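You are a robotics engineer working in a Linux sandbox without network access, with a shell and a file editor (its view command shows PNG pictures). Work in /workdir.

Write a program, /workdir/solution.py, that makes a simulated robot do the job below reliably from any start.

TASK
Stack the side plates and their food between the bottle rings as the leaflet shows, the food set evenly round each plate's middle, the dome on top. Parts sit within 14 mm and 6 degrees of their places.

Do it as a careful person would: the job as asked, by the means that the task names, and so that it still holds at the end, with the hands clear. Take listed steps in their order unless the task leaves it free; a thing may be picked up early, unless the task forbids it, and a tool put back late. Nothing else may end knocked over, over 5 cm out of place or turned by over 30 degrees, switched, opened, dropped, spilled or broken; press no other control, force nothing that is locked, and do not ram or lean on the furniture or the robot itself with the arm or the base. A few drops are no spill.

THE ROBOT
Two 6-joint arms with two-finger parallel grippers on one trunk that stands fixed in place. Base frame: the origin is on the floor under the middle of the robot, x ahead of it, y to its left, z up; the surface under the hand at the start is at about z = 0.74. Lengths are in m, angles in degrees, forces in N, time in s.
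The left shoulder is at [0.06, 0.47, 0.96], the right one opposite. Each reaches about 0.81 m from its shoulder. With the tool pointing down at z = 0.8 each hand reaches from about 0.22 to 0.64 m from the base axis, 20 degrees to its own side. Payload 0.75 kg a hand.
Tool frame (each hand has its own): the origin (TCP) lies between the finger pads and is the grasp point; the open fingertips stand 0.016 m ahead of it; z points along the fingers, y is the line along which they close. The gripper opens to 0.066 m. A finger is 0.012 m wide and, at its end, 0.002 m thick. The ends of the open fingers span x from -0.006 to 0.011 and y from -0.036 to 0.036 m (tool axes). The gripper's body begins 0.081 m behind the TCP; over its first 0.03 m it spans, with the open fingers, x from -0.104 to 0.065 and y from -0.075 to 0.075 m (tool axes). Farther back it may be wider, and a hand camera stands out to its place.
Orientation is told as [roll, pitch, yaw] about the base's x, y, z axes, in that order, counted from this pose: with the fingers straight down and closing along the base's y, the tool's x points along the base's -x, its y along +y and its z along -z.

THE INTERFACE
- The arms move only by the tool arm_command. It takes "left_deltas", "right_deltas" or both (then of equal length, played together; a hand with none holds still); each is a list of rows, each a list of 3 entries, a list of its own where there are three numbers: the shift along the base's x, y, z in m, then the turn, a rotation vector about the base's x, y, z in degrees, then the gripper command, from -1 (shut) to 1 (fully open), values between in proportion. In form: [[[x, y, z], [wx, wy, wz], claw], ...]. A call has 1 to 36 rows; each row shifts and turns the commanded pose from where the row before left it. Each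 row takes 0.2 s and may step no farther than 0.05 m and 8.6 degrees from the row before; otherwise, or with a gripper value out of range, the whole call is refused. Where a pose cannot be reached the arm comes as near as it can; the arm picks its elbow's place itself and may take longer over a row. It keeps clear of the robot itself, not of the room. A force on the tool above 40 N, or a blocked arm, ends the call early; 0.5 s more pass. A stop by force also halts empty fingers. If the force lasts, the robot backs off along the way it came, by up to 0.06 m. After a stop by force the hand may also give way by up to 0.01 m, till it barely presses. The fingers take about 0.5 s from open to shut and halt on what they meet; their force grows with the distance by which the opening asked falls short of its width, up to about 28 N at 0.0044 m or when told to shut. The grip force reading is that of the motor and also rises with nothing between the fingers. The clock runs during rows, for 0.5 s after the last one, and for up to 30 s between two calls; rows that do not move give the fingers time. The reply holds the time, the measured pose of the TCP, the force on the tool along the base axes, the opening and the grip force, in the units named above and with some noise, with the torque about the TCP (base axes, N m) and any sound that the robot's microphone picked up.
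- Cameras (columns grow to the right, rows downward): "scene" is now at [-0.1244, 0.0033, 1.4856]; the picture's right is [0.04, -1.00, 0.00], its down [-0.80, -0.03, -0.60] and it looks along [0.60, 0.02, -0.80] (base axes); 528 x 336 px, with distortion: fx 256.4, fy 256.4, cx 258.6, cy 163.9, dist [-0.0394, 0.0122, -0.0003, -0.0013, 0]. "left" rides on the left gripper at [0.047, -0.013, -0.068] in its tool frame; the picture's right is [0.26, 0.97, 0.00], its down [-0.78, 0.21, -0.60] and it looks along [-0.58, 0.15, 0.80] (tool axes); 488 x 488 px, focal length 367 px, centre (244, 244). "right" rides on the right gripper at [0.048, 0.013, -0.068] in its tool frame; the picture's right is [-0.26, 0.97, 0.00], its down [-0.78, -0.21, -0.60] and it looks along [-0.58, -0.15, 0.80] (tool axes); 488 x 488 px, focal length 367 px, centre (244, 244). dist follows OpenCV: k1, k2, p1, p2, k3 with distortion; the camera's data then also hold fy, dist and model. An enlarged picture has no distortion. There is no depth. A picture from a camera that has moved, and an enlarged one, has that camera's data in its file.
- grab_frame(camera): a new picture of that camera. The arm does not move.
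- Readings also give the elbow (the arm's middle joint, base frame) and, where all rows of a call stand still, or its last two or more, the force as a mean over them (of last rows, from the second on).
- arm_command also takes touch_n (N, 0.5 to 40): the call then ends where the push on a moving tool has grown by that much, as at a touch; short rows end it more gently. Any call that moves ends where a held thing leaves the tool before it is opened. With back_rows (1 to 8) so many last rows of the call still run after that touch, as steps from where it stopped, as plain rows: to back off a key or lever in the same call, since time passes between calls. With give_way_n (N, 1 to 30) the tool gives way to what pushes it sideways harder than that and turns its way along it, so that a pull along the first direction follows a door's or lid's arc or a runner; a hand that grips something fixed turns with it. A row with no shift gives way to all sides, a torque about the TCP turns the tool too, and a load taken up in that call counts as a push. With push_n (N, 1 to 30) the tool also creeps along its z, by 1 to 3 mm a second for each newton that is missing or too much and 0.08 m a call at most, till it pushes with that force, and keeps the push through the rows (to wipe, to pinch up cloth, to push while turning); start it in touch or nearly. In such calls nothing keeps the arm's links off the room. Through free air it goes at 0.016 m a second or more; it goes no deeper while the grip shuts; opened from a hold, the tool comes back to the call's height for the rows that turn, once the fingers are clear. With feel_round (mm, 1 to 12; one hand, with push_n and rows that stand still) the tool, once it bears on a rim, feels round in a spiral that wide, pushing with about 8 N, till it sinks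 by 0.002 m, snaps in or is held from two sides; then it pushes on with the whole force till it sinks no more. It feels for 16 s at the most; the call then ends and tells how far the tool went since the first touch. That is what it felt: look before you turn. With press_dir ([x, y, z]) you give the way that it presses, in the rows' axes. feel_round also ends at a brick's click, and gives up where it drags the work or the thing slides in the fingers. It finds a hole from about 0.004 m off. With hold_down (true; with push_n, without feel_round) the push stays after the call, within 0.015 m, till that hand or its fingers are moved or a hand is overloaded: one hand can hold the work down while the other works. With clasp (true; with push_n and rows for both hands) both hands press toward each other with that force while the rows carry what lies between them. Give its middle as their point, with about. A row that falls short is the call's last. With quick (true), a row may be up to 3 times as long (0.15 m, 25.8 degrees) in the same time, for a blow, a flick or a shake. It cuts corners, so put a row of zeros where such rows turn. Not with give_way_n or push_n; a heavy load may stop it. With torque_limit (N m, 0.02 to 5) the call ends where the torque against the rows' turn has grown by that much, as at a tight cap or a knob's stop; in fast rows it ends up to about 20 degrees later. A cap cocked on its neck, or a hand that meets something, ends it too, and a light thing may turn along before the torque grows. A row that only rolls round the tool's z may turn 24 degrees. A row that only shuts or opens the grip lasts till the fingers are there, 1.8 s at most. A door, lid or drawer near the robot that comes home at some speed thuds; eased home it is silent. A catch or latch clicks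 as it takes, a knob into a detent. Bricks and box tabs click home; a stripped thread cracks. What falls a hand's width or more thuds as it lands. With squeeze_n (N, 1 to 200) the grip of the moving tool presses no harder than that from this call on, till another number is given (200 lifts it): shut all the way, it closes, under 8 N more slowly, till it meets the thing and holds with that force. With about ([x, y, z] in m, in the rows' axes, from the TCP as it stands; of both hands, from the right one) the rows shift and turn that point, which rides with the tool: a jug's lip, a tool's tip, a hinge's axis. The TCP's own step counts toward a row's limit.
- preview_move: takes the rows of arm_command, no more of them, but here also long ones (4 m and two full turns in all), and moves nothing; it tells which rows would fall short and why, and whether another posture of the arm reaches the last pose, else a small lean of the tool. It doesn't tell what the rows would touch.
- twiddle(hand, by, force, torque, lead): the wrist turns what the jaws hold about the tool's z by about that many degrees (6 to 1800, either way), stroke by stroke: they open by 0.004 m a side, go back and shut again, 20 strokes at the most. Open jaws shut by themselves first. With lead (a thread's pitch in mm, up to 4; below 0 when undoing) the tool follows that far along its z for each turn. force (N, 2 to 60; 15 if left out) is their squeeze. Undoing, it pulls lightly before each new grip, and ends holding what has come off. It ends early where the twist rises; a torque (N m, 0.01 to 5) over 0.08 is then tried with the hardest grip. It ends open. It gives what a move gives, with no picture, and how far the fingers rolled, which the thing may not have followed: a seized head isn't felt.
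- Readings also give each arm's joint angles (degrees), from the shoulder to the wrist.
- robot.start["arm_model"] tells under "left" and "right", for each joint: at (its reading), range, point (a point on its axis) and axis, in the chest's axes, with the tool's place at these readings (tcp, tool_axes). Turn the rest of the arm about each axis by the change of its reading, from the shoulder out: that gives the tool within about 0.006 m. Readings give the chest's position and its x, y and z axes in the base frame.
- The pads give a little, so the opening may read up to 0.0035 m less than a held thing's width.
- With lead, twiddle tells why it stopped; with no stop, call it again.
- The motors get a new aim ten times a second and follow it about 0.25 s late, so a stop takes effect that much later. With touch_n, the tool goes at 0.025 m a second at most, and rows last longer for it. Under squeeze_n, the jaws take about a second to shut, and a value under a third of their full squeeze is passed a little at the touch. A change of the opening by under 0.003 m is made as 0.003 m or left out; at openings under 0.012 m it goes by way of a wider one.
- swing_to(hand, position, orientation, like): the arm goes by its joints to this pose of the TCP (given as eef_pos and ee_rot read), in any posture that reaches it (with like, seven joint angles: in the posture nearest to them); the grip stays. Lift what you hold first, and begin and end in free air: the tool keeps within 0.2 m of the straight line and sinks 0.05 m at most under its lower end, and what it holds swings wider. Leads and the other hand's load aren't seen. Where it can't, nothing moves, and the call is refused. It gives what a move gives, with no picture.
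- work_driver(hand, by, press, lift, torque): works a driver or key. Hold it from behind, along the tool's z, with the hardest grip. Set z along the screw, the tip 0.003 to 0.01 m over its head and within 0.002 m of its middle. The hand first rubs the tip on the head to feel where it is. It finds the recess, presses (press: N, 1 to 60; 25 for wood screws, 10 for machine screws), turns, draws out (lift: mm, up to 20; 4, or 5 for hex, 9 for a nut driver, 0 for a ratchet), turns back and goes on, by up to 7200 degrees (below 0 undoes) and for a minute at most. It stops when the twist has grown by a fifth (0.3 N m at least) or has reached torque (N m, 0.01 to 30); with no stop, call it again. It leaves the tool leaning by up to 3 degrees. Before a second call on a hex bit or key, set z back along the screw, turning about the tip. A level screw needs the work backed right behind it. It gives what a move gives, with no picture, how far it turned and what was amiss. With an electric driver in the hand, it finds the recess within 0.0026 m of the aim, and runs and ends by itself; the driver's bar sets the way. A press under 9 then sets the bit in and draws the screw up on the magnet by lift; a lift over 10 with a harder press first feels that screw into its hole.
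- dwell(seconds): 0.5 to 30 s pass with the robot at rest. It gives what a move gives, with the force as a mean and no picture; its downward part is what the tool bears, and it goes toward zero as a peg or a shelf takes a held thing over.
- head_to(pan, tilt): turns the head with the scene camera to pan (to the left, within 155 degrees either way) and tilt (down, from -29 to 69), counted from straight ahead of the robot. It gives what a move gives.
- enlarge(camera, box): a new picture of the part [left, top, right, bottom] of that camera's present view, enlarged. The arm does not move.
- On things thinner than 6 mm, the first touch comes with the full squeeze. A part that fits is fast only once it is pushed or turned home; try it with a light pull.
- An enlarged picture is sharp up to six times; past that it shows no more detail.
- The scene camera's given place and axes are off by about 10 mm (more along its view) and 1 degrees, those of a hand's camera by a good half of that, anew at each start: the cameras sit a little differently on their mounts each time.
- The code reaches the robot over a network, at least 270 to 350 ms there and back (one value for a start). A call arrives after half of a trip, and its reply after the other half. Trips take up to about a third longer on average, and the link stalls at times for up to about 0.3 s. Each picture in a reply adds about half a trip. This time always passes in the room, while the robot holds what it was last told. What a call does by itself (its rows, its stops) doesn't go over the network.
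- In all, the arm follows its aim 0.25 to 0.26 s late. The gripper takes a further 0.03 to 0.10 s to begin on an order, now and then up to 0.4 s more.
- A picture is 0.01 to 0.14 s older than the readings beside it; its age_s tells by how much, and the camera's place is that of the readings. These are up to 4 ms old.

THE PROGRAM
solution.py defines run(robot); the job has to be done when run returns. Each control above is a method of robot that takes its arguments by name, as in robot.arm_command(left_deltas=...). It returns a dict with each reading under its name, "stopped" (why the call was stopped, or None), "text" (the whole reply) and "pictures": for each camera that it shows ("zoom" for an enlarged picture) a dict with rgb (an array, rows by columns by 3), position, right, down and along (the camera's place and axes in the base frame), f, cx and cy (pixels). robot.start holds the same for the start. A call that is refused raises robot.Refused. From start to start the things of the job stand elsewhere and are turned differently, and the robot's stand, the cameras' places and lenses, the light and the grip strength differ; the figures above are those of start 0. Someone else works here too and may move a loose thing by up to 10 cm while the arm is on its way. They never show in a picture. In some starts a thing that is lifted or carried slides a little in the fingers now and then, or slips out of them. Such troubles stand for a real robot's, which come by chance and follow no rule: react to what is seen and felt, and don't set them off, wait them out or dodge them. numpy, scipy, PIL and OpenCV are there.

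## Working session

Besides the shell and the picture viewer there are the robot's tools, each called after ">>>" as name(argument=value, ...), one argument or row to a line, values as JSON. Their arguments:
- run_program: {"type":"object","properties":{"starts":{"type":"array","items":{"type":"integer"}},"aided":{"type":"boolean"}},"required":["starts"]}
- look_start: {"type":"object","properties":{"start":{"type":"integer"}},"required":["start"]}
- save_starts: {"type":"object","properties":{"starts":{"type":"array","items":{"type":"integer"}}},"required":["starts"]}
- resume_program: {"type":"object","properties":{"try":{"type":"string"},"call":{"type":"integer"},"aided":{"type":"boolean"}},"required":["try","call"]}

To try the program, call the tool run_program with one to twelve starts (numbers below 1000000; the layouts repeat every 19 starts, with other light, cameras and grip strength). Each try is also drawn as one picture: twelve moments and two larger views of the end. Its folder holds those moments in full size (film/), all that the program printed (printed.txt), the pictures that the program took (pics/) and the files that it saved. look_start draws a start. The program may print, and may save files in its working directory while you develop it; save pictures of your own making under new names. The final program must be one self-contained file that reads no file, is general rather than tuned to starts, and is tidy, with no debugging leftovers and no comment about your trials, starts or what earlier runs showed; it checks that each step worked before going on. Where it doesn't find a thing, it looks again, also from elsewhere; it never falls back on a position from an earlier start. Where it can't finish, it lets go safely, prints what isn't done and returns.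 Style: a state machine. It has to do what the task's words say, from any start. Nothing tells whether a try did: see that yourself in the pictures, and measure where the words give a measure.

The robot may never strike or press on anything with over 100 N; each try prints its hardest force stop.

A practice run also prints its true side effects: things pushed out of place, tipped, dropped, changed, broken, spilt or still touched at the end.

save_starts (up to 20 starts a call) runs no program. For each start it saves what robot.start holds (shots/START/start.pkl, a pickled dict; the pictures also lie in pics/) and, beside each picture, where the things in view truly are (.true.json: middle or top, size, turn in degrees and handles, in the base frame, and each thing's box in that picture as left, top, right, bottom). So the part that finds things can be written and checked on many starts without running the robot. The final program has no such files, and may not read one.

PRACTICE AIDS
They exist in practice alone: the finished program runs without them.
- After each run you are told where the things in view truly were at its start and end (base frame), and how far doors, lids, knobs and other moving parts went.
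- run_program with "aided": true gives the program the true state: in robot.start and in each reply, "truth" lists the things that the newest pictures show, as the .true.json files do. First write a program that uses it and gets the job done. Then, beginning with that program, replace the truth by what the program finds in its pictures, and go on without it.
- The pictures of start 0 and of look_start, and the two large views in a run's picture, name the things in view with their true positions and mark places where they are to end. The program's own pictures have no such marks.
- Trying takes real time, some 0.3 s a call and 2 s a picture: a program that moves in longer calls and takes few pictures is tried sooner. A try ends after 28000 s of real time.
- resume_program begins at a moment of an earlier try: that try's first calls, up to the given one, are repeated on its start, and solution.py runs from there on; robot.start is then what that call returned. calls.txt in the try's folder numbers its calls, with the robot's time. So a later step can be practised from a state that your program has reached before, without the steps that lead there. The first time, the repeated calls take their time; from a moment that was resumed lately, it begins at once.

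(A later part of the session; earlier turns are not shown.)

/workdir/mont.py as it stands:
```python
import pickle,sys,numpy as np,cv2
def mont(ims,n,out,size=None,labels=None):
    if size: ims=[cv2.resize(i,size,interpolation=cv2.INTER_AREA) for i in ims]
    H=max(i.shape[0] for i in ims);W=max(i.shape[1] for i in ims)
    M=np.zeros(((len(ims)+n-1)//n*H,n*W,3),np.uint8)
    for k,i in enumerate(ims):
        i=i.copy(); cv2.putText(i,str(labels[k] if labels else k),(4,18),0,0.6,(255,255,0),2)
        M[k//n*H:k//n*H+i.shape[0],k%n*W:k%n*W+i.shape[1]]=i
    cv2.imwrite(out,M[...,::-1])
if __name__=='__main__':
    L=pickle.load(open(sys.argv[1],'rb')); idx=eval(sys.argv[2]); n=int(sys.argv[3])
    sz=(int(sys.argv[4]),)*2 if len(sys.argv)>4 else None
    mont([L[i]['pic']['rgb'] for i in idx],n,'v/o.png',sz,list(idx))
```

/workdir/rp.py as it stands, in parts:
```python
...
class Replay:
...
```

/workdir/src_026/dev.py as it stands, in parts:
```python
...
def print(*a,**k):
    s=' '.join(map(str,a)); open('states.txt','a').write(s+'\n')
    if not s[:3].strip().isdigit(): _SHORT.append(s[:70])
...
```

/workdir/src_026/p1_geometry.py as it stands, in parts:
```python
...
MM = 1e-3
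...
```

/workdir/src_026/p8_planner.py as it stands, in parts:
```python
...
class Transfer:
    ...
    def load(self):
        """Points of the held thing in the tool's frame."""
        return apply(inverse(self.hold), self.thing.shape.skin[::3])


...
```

View /workdir/v/vf26.png

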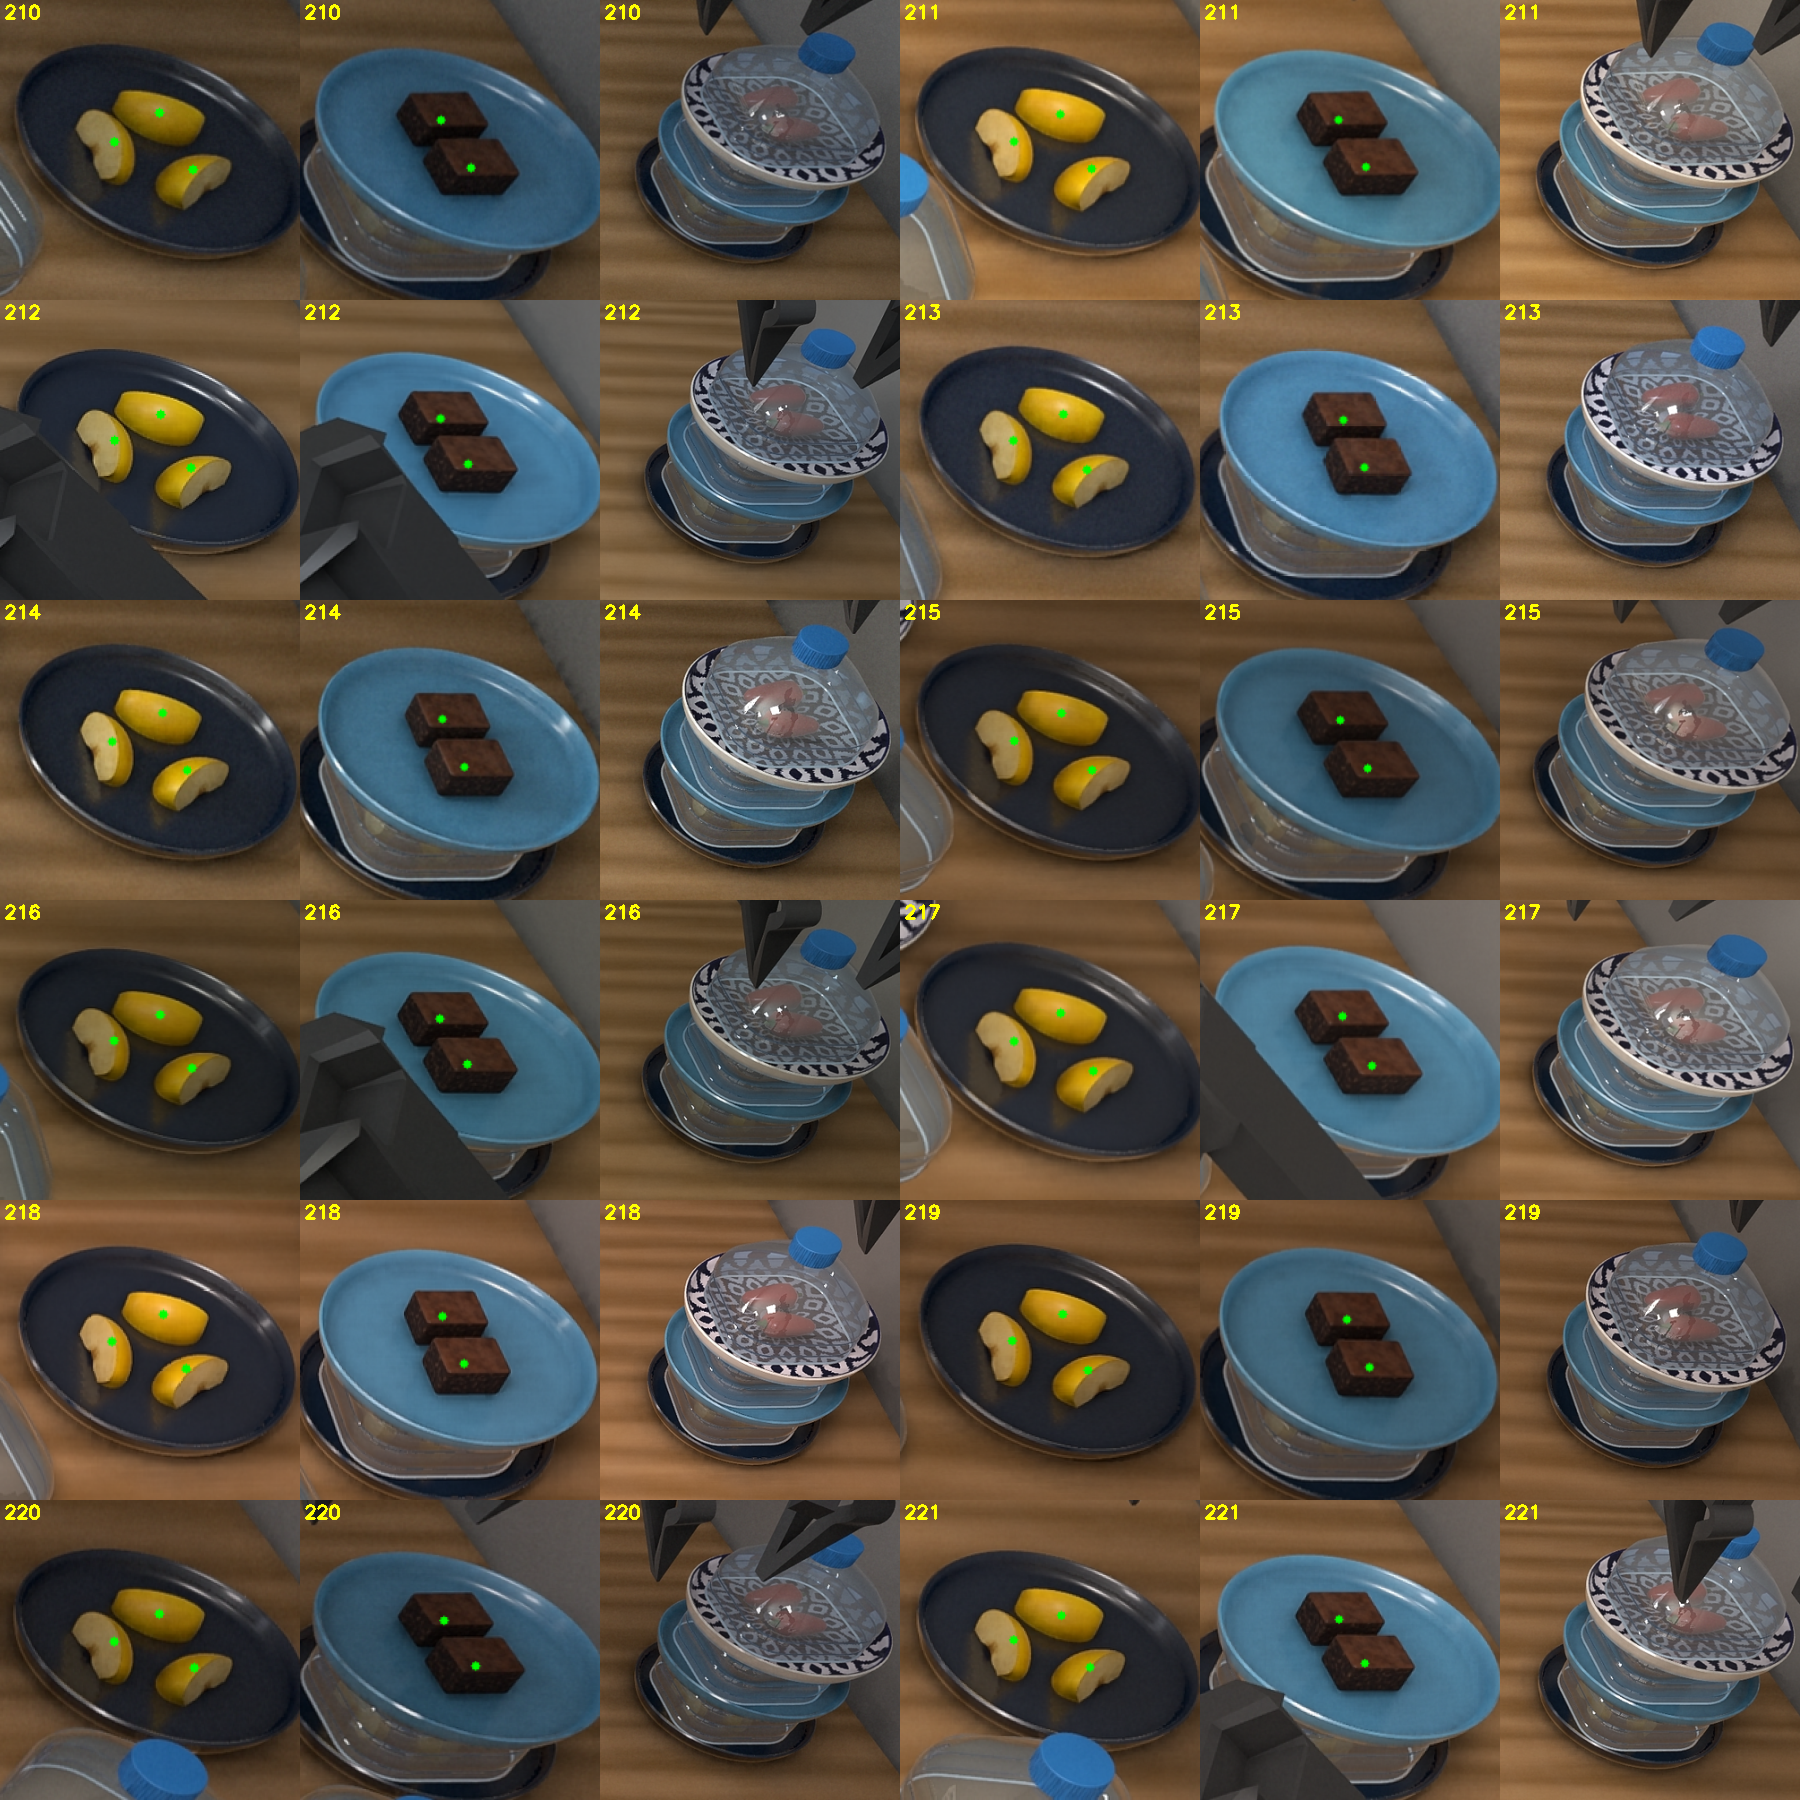

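View /workdir/runs/026_start221/film.png

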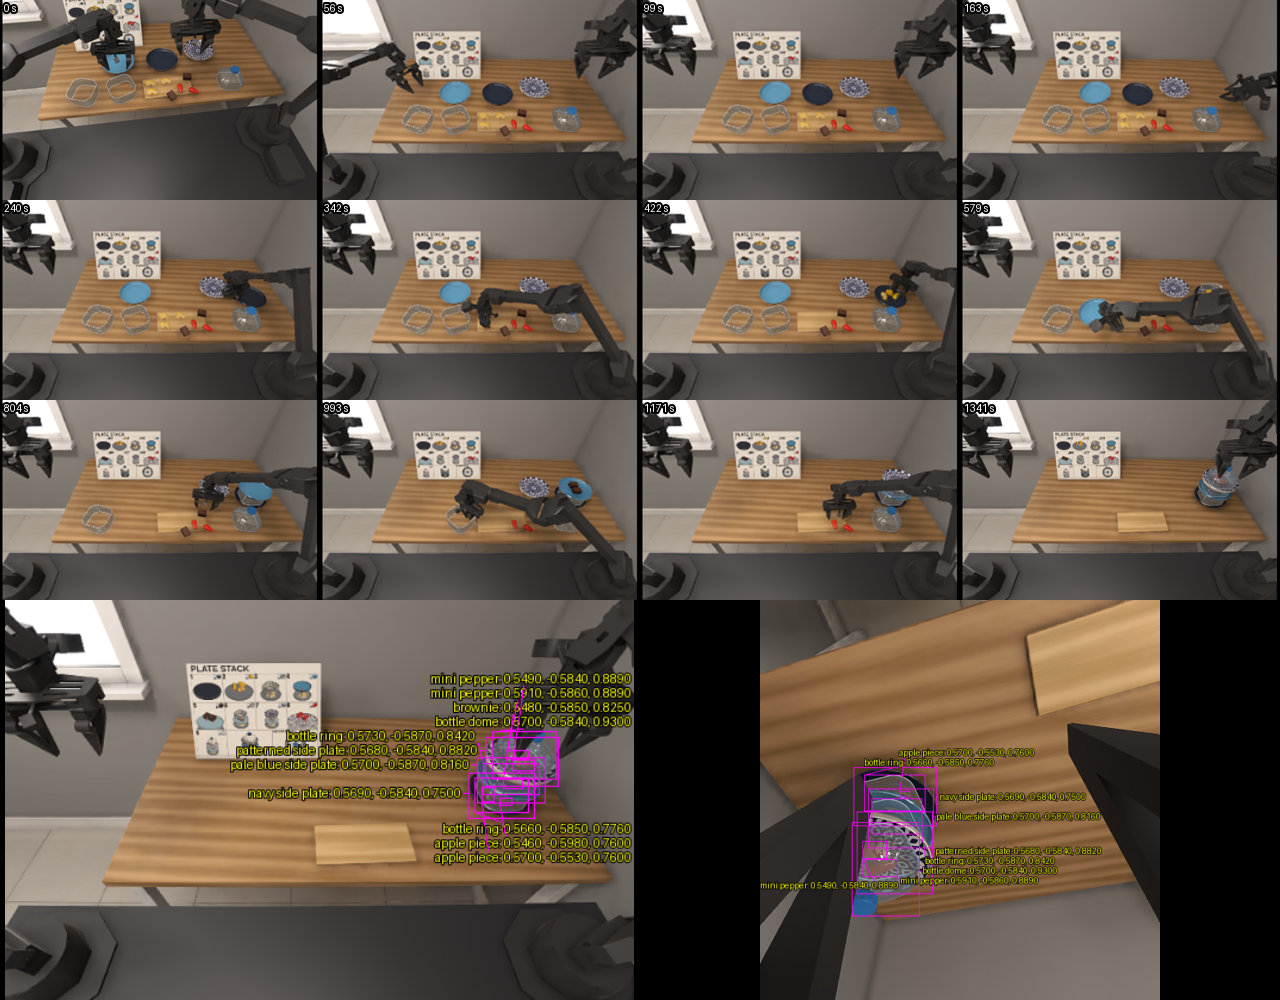

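```bash
cd /workdir; cat src/p6_body.py | sed -n 60,263p; head -5 runs/026_start213/calls.txt | cut -c1-300
```

```text
    wrists = np.array([backed(tool, WRIST_TO_TCP)[:3, 3] - arm.shoulder for tool in (start, goal)])
    radius, bearing, height = (np.interp(share, [0, 1], ends) for ends in (
        np.hypot(wrists[:, 0], wrists[:, 1]), np.arctan2(wrists[:, 1], wrists[:, 0]), wrists[:, 2]))
    radius += bulge * np.sin(np.pi * share)
    wrists = arm.shoulder + np.c_[radius * np.cos(bearing), radius * np.sin(bearing), height]
    return np.array([backed(pose(wrist, rotation(s * spin * Z) @ rotation(s * tip) @ start[:3, :3]),
                            -WRIST_TO_TCP) for wrist, s in zip(wrists, share)])


def arch(arm, level, ground, skin, margin):
    """The poses lifted as far as these points of the tool's frame need, and a price for it.

    The first poses may be too near to a wall, as long as they come no nearer.
    """
    run = np.r_[0, np.cumsum(np.linalg.norm(np.diff(level[:, :3, 3], axis=0), axis=1) + 2 * MM)]
    tools, lift = in_reach(arm, level), np.zeros(len(level))
    for _ in range(3):
        points = apply(tools, skin)
        heights = ground.height(points, margin)
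        walled = (heights == WALL).sum(1)
        leaving = np.logical_and.accumulate((walled > 0) & (walled < 1.1 * walled[0] + 3))
        heights[(heights == WALL) & leaving[:, None]] = TABLE_Z
        need = lift + max(margin, 15 * MM) - (points[..., 2] - heights).min(1)
        lift = np.maximum(lift, (need - 0.8 * np.abs(run[:, None] - run)).max(1))
        tools = in_reach(arm, raised(level, np.minimum(lift, 0.3)))
    brink = ~ground.on_table(tools[:, :3, 3] - 0.04 * X)
    price = lift.mean() + 0.02 * leaving.sum() + 0.1 * brink.mean()
    return tools, price if lift.max() < 0.3 else np.inf


def route(arm, goal, ground, skin, margins=(24 * MM, 12 * MM, 4 * MM)):
    """A low path to the goal on which these points of the tool's frame clear the ground."""
    if not within_limits(arm, arm.joints_for(goal)):
        return None
    ways = [(0.2 * abs(bulge), swing(arm, goal, bulge)) for bulge in (0, -0.06, 0.06, -0.13)]
    by_joints = np.linspace(arm.joints, arm.joints_for(goal), 41)
    ways.append((0.3, np.array([arm.tool_at(joints) for joints in by_joints])))
    for margin in margins:
        options = []
        for surcharge, way in ways:
            tools, price = arch(arm, way, ground, skin, margin)
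            path = np.vstack([line(arm.tool, tools[0]), tools, line(tools[-1], goal)])
            joints = arm.joints_for(path)
            if (np.isfinite(price) and within_limits(arm, joints[9:])
                    and np.abs(np.diff(joints, axis=0)).max() < 30 * DEG):
                options.append((price + surcharge, path))
        if options:
            return min(options, key=lambda option: option[0])[1]
    return None


class Body:
    """The robot's controls, in terms of true poses."""

    def __init__(self, robot):
        self.robot = robot
        self.head = Head()
        self.arms = [Arm('left', 1), Arm('right', -1)]
        self.overview = None
        self.calibrated = False
        self.read(robot.start)
        for arm in self.arms:
            arm.aim = arm.reading(arm.joints)
            arm.mount = inverse(arm.aim) @ camera_pose(robot.start['pictures'][arm.name])

    def read(self, reply):
        for arm in self.arms:
            axes = Rotation.from_euler('xyz', reply[arm.name + '_ee_rot'], degrees=True)
            rounded = np.delete(reply[arm.name + '_joint angles'], 2) * DEG
            arm.joints = rounded * [-arm.side, 1, 1, -arm.side, 1, -arm.side]
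            arm.refine(pose(reply[arm.name + '_eef_pos'], axes.as_matrix() @ DOWN))
            arm.opening = reply[arm.name + '_width']
            arm.upward_force = reply[arm.name + '_ft_force'][2]
        return reply

    def send(self, arm, aims, **options):
        """Commands these poses row by row, and then a row of rest."""
        rows = []
        for aim in aims:
            twist = twist_between(arm.aim, aim)
            shift, spin = twist[:3], twist[3:] / DEG
            count = 1 + int(max(np.linalg.norm(shift) / ROW_SHIFT, np.linalg.norm(spin) / ROW_TURN))
            rows += [[(shift / count).tolist(), (spin / count).tolist(), arm.claw]] * count
            arm.aim = aim
        rows.append([[0, 0, 0], [0, 0, 0], arm.claw])
        for part in np.array_split(np.arange(len(rows)), -(-len(rows) // ROWS_PER_CALL)):
            deltas = {arm.name + '_deltas': [rows[index] for index in part]}
            reply = self.read(self.robot.arm_command(**deltas, **options))
            shortfalls = [f'{key}: {reply[key]}' for key in reply if 'out of reach' in key]
            if reply['stopped'] or shortfalls:
                arm.aim, arm.play, arm.in_step = arm.reading(arm.joints), np.zeros(6), False
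                raise Mishap(reply['stopped'] or shortfalls[0])

    def take_step(self, arm):
        """Sets the commanded pose outright: the rows only tell how it changes. For free air."""
        joints = arm.joints * [-arm.side, 1, 1, -arm.side, 1, -arm.side]
        arm.aim, arm.play, arm.sag = arm.reading(arm.joints), np.zeros(6), np.zeros(6)
        angles = Rotation.from_matrix(arm.aim[:3, :3] @ DOWN).as_euler('xyz', degrees=True)
        self.read(self.robot.swing_to(hand=arm.name, position=arm.aim[:3, 3].tolist(),
                                      orientation=angles.tolist(),
                                      like=np.insert(joints / DEG, 2, 0).tolist()))
        arm.in_step = True

    def follow(self, arm, tools, pace, free=True):
        """Moves through true tool poses, making up for the joints' play and sag.

        `pace` is the longest step of a row. The sag is learnt anew from moves that end `free`.
        """
        path = np.vstack([arm.joints, arm.joints_for(tools)[1:]])
        if not np.isfinite(path).all():
            raise Mishap(f'a pose is out of the {arm.name} hand\'s reach')
        steps = np.maximum(np.linalg.norm(np.diff(tools[:, :3, 3], axis=0), axis=1) / pace,
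                           np.abs(np.diff(path, axis=0)).max(1) / (4 * pace))
        run = np.r_[0, np.cumsum(steps + 1e-6)]
        share = np.linspace(0, 1, int(1.5 * run[-1]) + 2)
        path = np.column_stack([np.interp(share ** 2 * (3 - 2 * share) * run[-1], run, joint)
                                for joint in path.T])
        commands = []
        for before, joints in zip(path[:-1], path[1:]):
            arm.play = np.clip(arm.play + 2 * (joints - before) / PLAY_REVERSAL, -1, 1)
            commands.append(joints + arm.sag + arm.play * JOINT_PLAY)
        self.send(arm, [arm.reading(joints) for joints in commands])
        if free:
            arm.sag = np.clip(arm.sag + path[-1] - arm.joints, -4 * DEG, 4 * DEG)

    def slide(self, arm, goal, pace=SLOW, free=True):
        self.follow(arm, line(arm.tool, goal), pace, free)

    def travel(self, arm, goal, ground, load=np.zeros((0, 3)), pace=BRISK, **options):
        """Goes to a pose over the ground; `load` is a held thing's points in the tool's frame."""
        path = route(arm, goal, ground, np.vstack([tool_skin(arm.opening), load]), **options)
        if path is None:
            raise Mishap(f'the {arm.name} hand has no clear path')
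        self.follow(arm, path, pace)

    def tour(self, arm, tools, ground, **options):
        """The hand camera's views from those of these poses to which a wide path leads."""
        for tool in tools:
            path = route(arm, tool, ground, tool_skin(arm.opening), (0.06, 0.035))
            if path is not None:
                self.follow(arm, path, BRISK)
                yield self.hand_view(arm, **options)

    def settle(self, arm, goal, tolerance):
        """Closes in on a pose in free air."""
        for attempt in range(5):
            if deviation(arm.tool, goal) > tolerance * (1 + attempt / 5):
                self.slide(arm, goal)
        if deviation(arm.tool, goal) > tolerance + 6 * MM:
            raise Mishap(f'the {arm.name} hand does not get to its pose')

    def descend(self, arm, goal):
        """Goes down to a pose among things, and eases off from one that it comes to bear on."""
        sag, pressed = arm.sag, 0.0
        for attempt in range(5):
            self.slide(arm, goal)
            short = arm.tool[2, 3] - goal[2, 3]
            pressed += short
            if pressed > 7 * MM or (attempt and arm.upward_force > BEARING_FORCE):
                arm.sag = sag
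                self.slide(arm, raised(arm.tool, MM), free=False)
                if short > 7 * MM:
                    raise Mishap(f'something is in the way of the {arm.name} hand')
                return
            if deviation(arm.tool, goal) < 1.2 * MM * (1 + attempt / 4):
                return

    def grip(self, arm, opening, **options):
        arm.claw = float(np.clip(2 * opening / FULL_OPENING - 1, -1, 1))
        self.send(arm, [arm.aim], **options)

    def hide_arms(self, view, margin):
        for arm in self.arms:
            for block in arm.blocks()[4:8] if arm is view.rig else arm.blocks():
                view.cover(view.clear, block, 0, margin)
        return view

    def hand_view(self, arm, margin=3):
        picture = self.robot.grab_frame(camera=arm.name)['pictures'][arm.name]
        arm.refine(camera_pose(picture) @ inverse(arm.mount))
        return self.hide_arms(View(picture, arm, arm.joints), margin)

    def enlarged(self, box):
        reply = self.robot.enlarge(camera='scene', box=[int(edge) for edge in box])
        return reply['pictures']['zoom']

    def face_table(self, pan, tilt_down):
        """Turns the head, and takes a picture of all that it sees."""
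        self.robot.head_to(pan=pan, tilt=tilt_down)
        rows, columns = self.robot.start['pictures']['scene']['rgb'].shape[:2]
        self.overview = self.enlarged([0, 0, columns, rows])

    def scene_picture(self, points):
        """An enlarged picture of the scene camera round these points."""
        whole = View(self.overview, self.head)
        size = np.array(whole.clear.shape[::-1])
        pixels = whole.project(points)
        low, high = pixels.min(0).clip(0, size), pixels.max(0).clip(0, size)
        half = min(0.5, max(1 / 12, ((high - low + 16) / size).max() / 2)) * size
        middle = np.clip((low + high) / 2, half, size - half)
        return self.enlarged(np.r_[middle - half, middle + half])

    def scene_view(self, points):
        return self.hide_arms(View(self.scene_picture(points), self.head), 3)
1 3.3 s arm_command
2 4.4 s swing_to
3 9.4 s arm_command
4 10.5 s swing_to
5 12.0 s head_to
```

```bash
cd /workdir; cat > t_lp.py <<'E'
import glob,os,json,sys,cv2,numpy as np
from mont import mont
d,cam=sys.argv[1:3]
F=sorted(glob.glob(f'runs/{d}/pics/*_{cam}.png'),key=lambda f:int(os.path.basename(f).split('_')[0]))
for f in F:
    j=json.load(open(f[:-4]+'.json')); print(os.path.basename(f)[:-4],np.round(j['position'],3).tolist(),end='; ')
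E
for s in 213 218 219; do echo; echo == $s; python3 t_lp.py 026_start$s left | tr ';' '\n' | tail -n +12 | tr '\n' ';'; done
```

```text
== 213
 045_left [0.39, 0.167, 1.004]; 281_left [0.39, 0.492, 0.92]; 298_left [0.369, 0.489, 0.904]; 302_left [0.492, -0.013, 0.91]; 310_left [0.494, -0.009, 0.895]; 314_left [0.44, 0.443, 0.91]; 322_left [0.438, 0.459, 0.921]; 332_left [0.438, 0.462, 0.922]; 344_left [0.435, 0.441, 0.903]; 349_left [0.49, -0.015, 0.91]; 359_left [0.488, 0.009, 0.915]; 409_left [0.507, 0.41, 0.876]; 424_left [0.513, 0.387, 0.854]; 429_left [0.439, 0.017, 0.863]; 440_left [0.424, 0.027, 0.878]; 562_left [0.386, 0.264, 0.921]; 575_left [0.364, 0.263, 0.902]; 579_left [0.491, -0.012, 0.907]; 592_left [0.492, 0.007, 0.923]; 
== 218
 044_left [0.391, 0.172, 1.017]; 289_left [0.372, 0.461, 0.916]; 294_left [0.396, 0.527, 0.916]; 306_left [0.375, 0.522, 0.899]; 311_left [0.483, -0.02, 0.902]; 321_left [0.483, 0.001, 0.918]; 367_left [0.482, 0.421, 0.87]; 380_left [0.484, 0.396, 0.849]; 384_left [0.456, 0.007, 0.86]; 393_left [0.457, 0.006, 0.847]; 399_left [0.505, 0.409, 0.861]; 409_left [0.504, 0.427, 0.877]; 419_left [0.495, 0.43, 0.869]; 432_left [0.496, 0.406, 0.849]; 437_left [0.451, 0.006, 0.858]; 447_left [0.442, 0.022, 0.877]; 573_left [0.398, 0.282, 0.914]; 585_left [0.377, 0.287, 0.897]; 589_left [0.483, -0.02, 0.904]; 599_left [0.481, -0.002, 0.922]; 
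== 219
 043_left [0.416, 0.336, 1.016]; 321_left [0.398, 0.449, 0.92]; 334_left [0.377, 0.447, 0.904]; 340_left [0.486, -0.011, 0.912]; 350_left [0.482, 0.008, 0.915]; 396_left [0.508, 0.386, 0.871]; 408_left [0.515, 0.364, 0.85]; 413_left [0.431, 0.017, 0.861]; 424_left [0.415, 0.025, 0.878]; 518_left [0.299, -0.002, 1.106]; 521_left [0.475, 0.271, 1.005]; 523_left [0.235, 0.245, 1.039]; 569_left [0.394, 0.279, 0.92]; 581_left [0.371, 0.281, 0.903]; 588_left [0.482, -0.013, 0.914]; 596_left [0.484, -0.014, 0.899]; 600_left [0.398, 0.279, 0.909]; 609_left [0.414, 0.292, 0.92]; 618_left [0.415, 0.291, 0.92]; 630_left [0.4, 0.275, 0.902]; 634_left [0.483, -0.014, 0.91]; 643_left [0.482, 0.009, 0.915]; 
```

```bash
cd /workdir; python3 - <<'E'
import cv2,glob
from mont import mont
ims=[];L=[]
for s,ks in((213,(302,310,349)),(218,(384,393,437)),(219,(588,596,634))):
    for k in ks:
        ims.append(cv2.imread(f'runs/026_start{s}/pics/{k}_left.png')[...,::-1]); L.append(f'{s} {k}')
    for k in ks[:2]:
        f=glob.glob(f'runs/026_start{s}/pics/{k+1}_zoom.png')[0]; ims.append(cv2.imread(f)[...,::-1]); L.append(f'{s} {k+1}')
mont(ims,5,'v/o.png',(340,300),L)
E
sed -n 300,318p runs/026_start213/calls.txt; ls runs/026_start213/pics | grep png | grep -E "^3[01]" | tr '\n' ' '; grep -n "BEARING_FORCE\|JOINT_PLAY\|PLAY_REVERSAL" src/p*.py
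```

```text
300 627.6 s arm_command
301 629.1 s arm_command
302 631.3 s arm_command
303 631.7 s grab_frame
304 632.2 s enlarge
305 639.1 s arm_command
306 640.6 s arm_command
307 640.9 s grab_frame
308 641.5 s enlarge
309 643.3 s arm_command
310 644.6 s arm_command
311 646.7 s arm_command
312 648.0 s arm_command
313 649.2 s arm_command
314 650.5 s arm_command
315 653.6 s arm_command
316 655.2 s arm_command
317 655.6 s grab_frame
318 656.1 s enlarge
302_left.png 303_zoom.png 310_left.png 311_zoom.png 314_left.png 315_zoom.png src/p2_robot.py:13:JOINT_PLAY = np.array([0.25, 0.65, 0.25, 0.05, 0.05, 0.25]) * DEG
src/p6_body.py:11:PLAY_REVERSAL = 0.3 * DEG
src/p6_body.py:12:BEARING_FORCE = 7.0
src/p6_body.py:179:            arm.play = np.clip(arm.play + 2 * (joints - before) / PLAY_REVERSAL, -1, 1)
src/p6_body.py:180:            commands.append(joints + arm.sag + arm.play * JOINT_PLAY)
src/p6_body.py:218:            if pressed > 7 * MM or (attempt and arm.upward_force > BEARING_FORCE):
```

View /workdir/v/o.png

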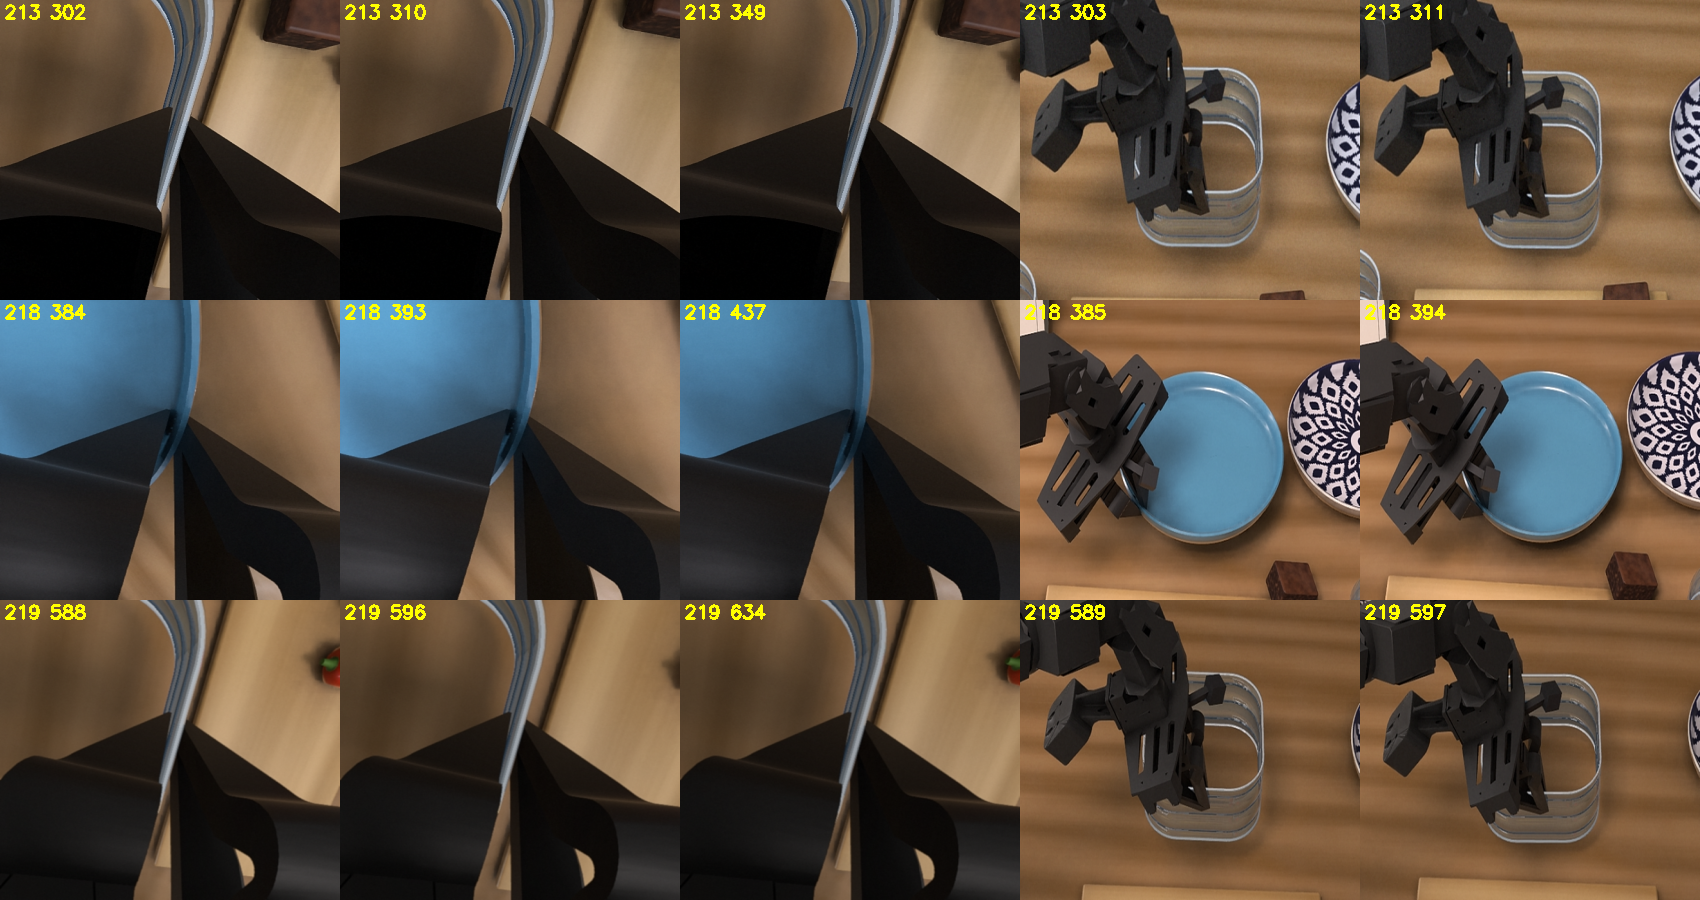

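```bash
cd /workdir; grep -l "in the way" runs/0{19,2}*/states.txt 2>/dev/null | tr '\n' ' '; grep -h "in the way" runs/0{19,2}*/states.txt runs/02[36]*/printed.txt | sort | uniq -c; cat > t_ds.py <<'E'
from rp import *
rows=[]
for d in sorted(glob.glob('runs/02[0125]_*')):
    if not os.path.exists(d+'/log.pkl'): continue
    R=Replay(d)
    for k,s in enumerate(R.snaps[:-1]):
        if s['state'] in('set_down','grip') and s['move']:
            arm=('left','right')[s['move']['arm']]; a,b=s['call'],R.snaps[k+1]['call']
            prev=next(r for r in R.replies[:a][::-1] if 'left_width' in r); seq=[]
            for r in R.replies[a:b]:
                if r['call']!='arm_command': continue
                dz=sum(x[0][2] for x in r['kw'][arm+'_deltas']); m=r[arm+'_eef_pos'][2]-prev[arm+'_eef_pos'][2]; prev=r
                seq.append((dz/MM,m/MM,r[arm+'_ft_force'][2]))
            big=[i for i,x in enumerate(seq) if x[0]<-15]
            if big:
                i=big[0]; t=s['move']['thing']; name=s['things'][t][0] if isinstance(t,int) else t[0]
                rows.append((d[-12:],k,s['state'],arm,name,np.linalg.norm(np.array(prev[arm+'_eef_pos'][:2])-[.06,.47*(1 if arm=='left' else -1)]),seq,i,R.snaps[k+1]['state']))
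pickle.dump(rows,open('v/ds.pkl','wb'))
print(len(rows))
for st,want in(('set_down',23),('grip',35)):
    rs=[r for r in rows if r[2]==st]; sh=np.array([want+r[6][r[7]][1] for r in rs]); F=np.array([r[6][r[7]][2] for r in rs])
    print(st,len(rs),'short pct',np.percentile(sh,[5,50,90,97,99,100]).round(1),'F',np.percentile(F,[5,50,90,97,99,100]).round(1))
    for r in sorted(rs,key=lambda r:-r[6][r[7]][1])[:14]:
        print(*r[:5],'%.2f'%r[5],' '.join('%.0f>%.0f(%.0f)'%x for x in r[6]),r[8])
E
python3 t_ds.py
```

```text
runs/021_start86/states.txt runs/022_start100/states.txt       1 grip (bottle ring): something is in the way of the right hand
      1 grip: something is in the way of the right hand
      2 set_down (bottle ring): something is in the way of the left hand
      1 set_down (pale blue plate): something is in the way of the left hand
      2 set_down: something is in the way of the left hand
      3 set_down: something is in the way of the right hand
1089
set_down 485 short pct [-2.2  0.6 15.4 19.4 20.6 22.2] F [ 0.3  2.8  4.   4.5  6.  27.5]
/021_start89 95 set_down left bottle ring 0.57 -16>-1(4) -9>-11(2) 8>5(0) -26>-21(3) -2>-5(3) 14>1(-4) 3>2(-4) -19>-3(2) 0>0(-1) 67>47(-5) check
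/021_start90 166 set_down right patterned plate 0.59 -20>-1(0) -6>-3(0) -27>-28(2) 16>1(-9) 3>2(-10) -16>-1(1) 0>2(0) 61>56(-5) check
/020_start85 129 set_down right dome 0.59 -23>-2(2) -3>-6(1) -24>-21(4) 12>-3(0) 3>0(-3) -17>-0(3) 0>-5(0) 60>44(-5) check
/020_start80 47 set_down left bottle ring 0.61 -5>-2(-3) -16>-2(3) -25>-23(3) 7>-4(-2) 11>3(-6) -18>-1(2) 0>-0(2) 60>46(-4) check
/021_start87 15 set_down right apple piece 0.51 -17>-2(3) -4>-7(3) -20>-18(4) -3>-3(2) -5>-4(4) 0>0(4) 61>49(-4) check
/021_start87 254 set_down right patterned plate 0.44 -19>-2(1) -4>-4(0) -23>-24(1) 1>-1(-1) 5>-0(-4) 4>-0(-6) -12>-1(1) 0>1(1) 61>50(-6) check
/021_start90 108 set_down right brownie 0.60 -17>-2(2) -27>-25(3) -3>-5(4) 0>-1(-1) 60>47(-4) check
/021_start92 47 set_down left pale blue plate 0.50 -18>-3(0) -4>-4(0) -21>-23(2) 1>-1(1) 6>0(-6) -10>-2(2) 0>0(2) 58>50(-5) check
/021_start91 282 set_down right brownie 0.52 -17>-3(3) -25>-24(2) 1>-2(3) 1>0(2) -8>-4(4) 0>-2(1) 64>48(-4) check
/020_start81 169 set_down right patterned plate 0.55 -23>-3(1) -2>-6(0) -22>-19(1) -5>-2(1) -4>-4(5) 0>-0(0) 57>48(-5) check
/021_start90 344 set_down right dome 0.63 -21>-3(1) -5>-7(-1) -24>-24(2) 18>2(-3) 1>3(-3) -12>0(-0) -5>-3(0) -8>-3(3) 0>-6(1) 56>47(-2) check
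/021_start87 230 set_down right brownie 0.51 -21>-3(3) -4>-4(2) -22>-20(3) -0>-2(3) -7>-6(4) 0>-1(2) 63>45(-5) check
025_start110 15 set_down left bottle ring 0.46 -19>-3(4) -2>-4(3) -23>-22(3) -6>-6(3) 0>-1(4) 62>48(-6) check
/021_start89 39 set_down left bottle ring 0.57 -21>-3(2) -25>-22(3) -3>-4(2) -2>-3(4) 0>1(-0) 64>42(-5) check
grip 604 short pct [ 6.9 20.9 24.3 25.5 26.9 27.7] F [1.2 3.2 4.  4.4 4.9 9.3]
/020_start80 78 grip right pale blue plate 0.62 0>2(-5) -23>-7(3) -9>-6(3) -28>-31(6) -2>0(7) 0>-0(7) lift
/020_start84 57 grip left pale blue plate 0.56 0>2(-5) -26>-7(4) -6>-6(3) -28>-31(6) -0>0(8) 6>0(-0) 0>0(-0) lift
025_start114 12 grip right bottle ring 0.66 0>2(-3) -23>-7(1) -6>-5(2) -33>-34(2) 1>-1(1) 13>-1(-5) 3>3(-4) 0>-0(-0) lift
025_start110 89 grip left brownie 0.60 0>2(-5) -22>-8(4) -4>-3(3) -28>-29(4) 0>0(3) lift
/020_start80 52 grip right bottle ring 0.63 0>2(-4) -21>-8(2) -5>-7(2) -30>-30(3) 0>-0(3) lift
/021_start94 44 grip left pale blue plate 0.55 0>2(-5) -21>-8(4) -3>-3(4) -32>-33(6) 1>-0(5) 0>0(4) lift
022_start102 12 grip right bottle ring 0.60 0>1(-3) -26>-8(3) -5>-8(2) 6>5(2) -38>-35(2) 1>-2(2) 0>0(2) lift
/021_start91 347 grip right pepper 0.58 0>1(-3) -23>-8(2) -4>-5(2) -33>-33(3) 3>-0(0) 0>-0(-1) 0>-0(-1) lift
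022_start102 30 grip left pale blue plate 0.55 0>2(-5) -23>-8(3) -4>-4(2) -32>-32(4) 0>-0(5) lift
/021_start86 139 grip right patterned plate 0.56 0>1(-6) -21>-9(3) -3>-3(2) -35>-32(4) 1>0(5) 0>1(4) lift
/021_start90 4 grip left navy plate 0.65 0>1(-5) -24>-9(3) -4>-5(3) -31>-30(5) -2>0(2) -1>-0(4) 0>-1(4) recover
/021_start86 36 grip right apple piece 0.66 0>2(-4) -24>-9(2) -3>-3(4) -29>-28(6) 1>0(3) 2>-0(3) 0>-1(2) lift
025_start113 20 grip left pale blue plate 0.58 0>2(-4) -23>-9(3) -4>-4(3) -31>-32(4) 0>1(4) lift
/020_start80 36 grip right apple piece 0.57 0>1(-4) -24>-9(3) -2>-6(2) -33>-33(4) 0>-0(2) liftgrep: runs/019*/states.txt: No such file or directory
```

```bash
cd /workdir; python3 - <<'E'
import pickle,numpy as np
rows=pickle.load(open('v/ds.pkl','rb'))
print('--- ended in recover')
for r in rows:
    if r[8]=='recover' and (r[2]=='set_down' or len(r[6])<7): print(*r[:5],'%.2f'%r[5],' '.join('%.0f>%.0f(%.0f)'%x for x in r[6]))
print('--- main descent: commanded minus moved, and force')
for st in('set_down','grip'):
    A=[]
    for r in rows:
        if r[2]!=st: continue
        c=[i for i,x in enumerate(r[6]) if x[1]<-12 and (st=='set_down' or i>=2)]
        if c: i=c[-1] if st=='grip' else c[0]; A.append((r[6][i],r))
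    F=np.array([a[0][2] for a in A]); print(st,len(A),'F pct',np.percentile(F,[5,50,90,97,99,100]).round(1))
    for a,r in sorted(A,key=lambda a:-a[0][2])[:8]: print('   ',*r[:5],'%.2f'%r[5],' '.join('%.0f>%.0f(%.0f)'%x for x in r[6]),r[8])
E
```

```text
--- ended in recover
/021_start86 247 set_down right pepper 0.43 -8>-3(7) -4>-1(9) -25>-10(28) 20>1(7)
/021_start86 250 set_down right pepper 0.43 -14>-5(2) -25>-12(18) 18>2(2)
/021_start86 253 set_down right pepper 0.42 -17>-6(4) -24>-12(20) 17>2(3)
/021_start86 272 grip right dome 0.39 0>1(-3) -25>-15(3) -34>-34(4) 0>-2(2)
/021_start86 277 grip right dome 0.39 0>0(1) -25>-17(4) -33>-34(4) 0>-2(3)
/021_start86 282 grip right dome 0.39 0>0(-1) -25>-18(4) -33>-33(4) 0>-2(1)
/021_start86 292 grip right dome 0.39 0>0(-0) -24>-16(3) -34>-34(4) 0>-2(1)
/021_start86 297 grip right dome 0.39 0>0(-0) -25>-18(5) -32>-32(5) 0>-2(2)
/021_start86 302 grip right dome 0.39 0>0(-1) -24>-17(4) -33>-34(4) 9>1(-1) 0>0(-2)
/021_start86 307 grip right dome 0.39 0>1(-1) -26>-18(4) -34>-35(3) 0>-2(3)
/021_start86 312 grip right dome 0.39 0>1(1) -24>-19(3) 10>1(-4) -40>-28(3) -4>-4(3) 0>-3(-0)
/021_start86 317 grip right dome 0.39 0>0(-2) -25>-17(5) -34>-34(3) 1>-2(-0) 9>1(-4) 0>1(-3)
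/021_start86 322 grip right dome 0.39 0>1(0) -24>-17(4) -34>-34(4) 0>-1(2)
/021_start86 327 grip right dome 0.39 0>0(-0) -26>-18(4) -33>-34(4) 0>-3(3)
/021_start86 332 grip right dome 0.39 0>1(-0) -25>-17(4) -34>-33(3) 0>-3(1)
/021_start86 337 grip right dome 0.39 0>0(1) -25>-16(3) -35>-35(4) 0>-2(2)
/021_start86 347 grip right dome 0.39 0>0(-1) -26>-18(3) -33>-33(3) 0>-2(2)
022_start100 17 set_down left bottle ring 0.42 -9>-7(7) -25>-16(17) 14>-0(4)
022_start100 20 set_down left bottle ring 0.42 -18>-3(7) -3>-3(7) -23>-11(22) 17>0(6)
--- main descent: commanded minus moved, and force
set_down 482 F pct [ 0.4  2.9  4.   4.5  5.8 20. ]
    /021_start86 253 set_down right pepper 0.42 -17>-6(4) -24>-12(20) 17>2(3) recover
    022_start100 17 set_down left bottle ring 0.42 -9>-7(7) -25>-16(17) 14>-0(4) recover
    /021_start86 239 set_down right pepper 0.44 -17>-5(3) -24>-20(9) -4>-9(4) 17>3(-6) 1>2(-5) -18>-5(4) 0>-2(2) 61>48(-6) check
    /021_start90 63 set_down left bottle ring 0.41 -7>-4(4) -24>-22(8) -1>-0(10) 7>0(2) -12>-0(15) 0>-7(4) 61>48(-4) check
    025_start118 97 set_down right brownie 0.52 -7>-7(3) -23>-19(6) -3>-3(6) -5>-10(3) 0>-0(-0) 52>41(-5) check
    /022_start98 15 set_down right bottle ring 0.42 -5>-5(3) -23>-22(6) -1>-0(5) -6>-1(15) 0>0(-0) 66>46(-7) check
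    /020_start81 109 set_down left bottle ring 0.57 -15>-4(3) -3>-2(3) -24>-22(6) -2>0(8) 9>0(3) -13>-0(12) 0>-10(3) 62>43(-6) check
    025_start114 81 set_down right brownie 0.47 -19>-8(4) -22>-24(5) -0>0(5) -6>-6(6) 0>-1(8) 45>34(-6) check
grip 604 F pct [ 2.1  3.6  6.   8.1  9.2 13.1]
    /020_start76 14 grip right navy plate 0.46 0>1(-6) -25>-11(4) -2>-3(4) -29>-31(13) 0>-0(18) 5>0(5) 0>1(1) lift
    /020_start85 78 grip right pale blue plate 0.58 0>1(-5) -27>-10(4) -4>-5(2) -28>-30(11) -1>0(11) 8>0(3) 0>-0(0) lift
    /021_start87 81 grip right pale blue plate 0.55 0>1(-5) -30>-14(4) -3>-3(3) -29>-31(10) -1>-0(13) 7>1(3) 0>0(3) lift
    /021_start88 193 grip right patterned plate 0.45 0>1(-4) -22>-14(4) -32>-30(10) -2>-0(14) 8>0(-1) 0>0(-0) lift
    025_start112 28 grip right pale blue plate 0.66 0>2(-4) -26>-9(2) -4>0(3) -4>-5(3) -30>-28(10) -1>0(9) 9>-0(1) 0>-0(1) lift
    /021_start94 121 grip right patterned plate 0.49 0>-0(3) -4>-12(-5) -1>-1(-4) -40>-30(9) -1>0(11) 8>0(-1) 0>-0(1) lift
    /021_start96 4 grip right navy plate 0.56 0>1(-5) -29>-13(2) -31>-33(9) -1>-0(10) 8>0(-1) 0>0(0) lift
    /020_start78 132 grip right patterned plate 0.53 0>1(-3) -25>-16(2) -32>-31(9) 0>-1(5) lift
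```

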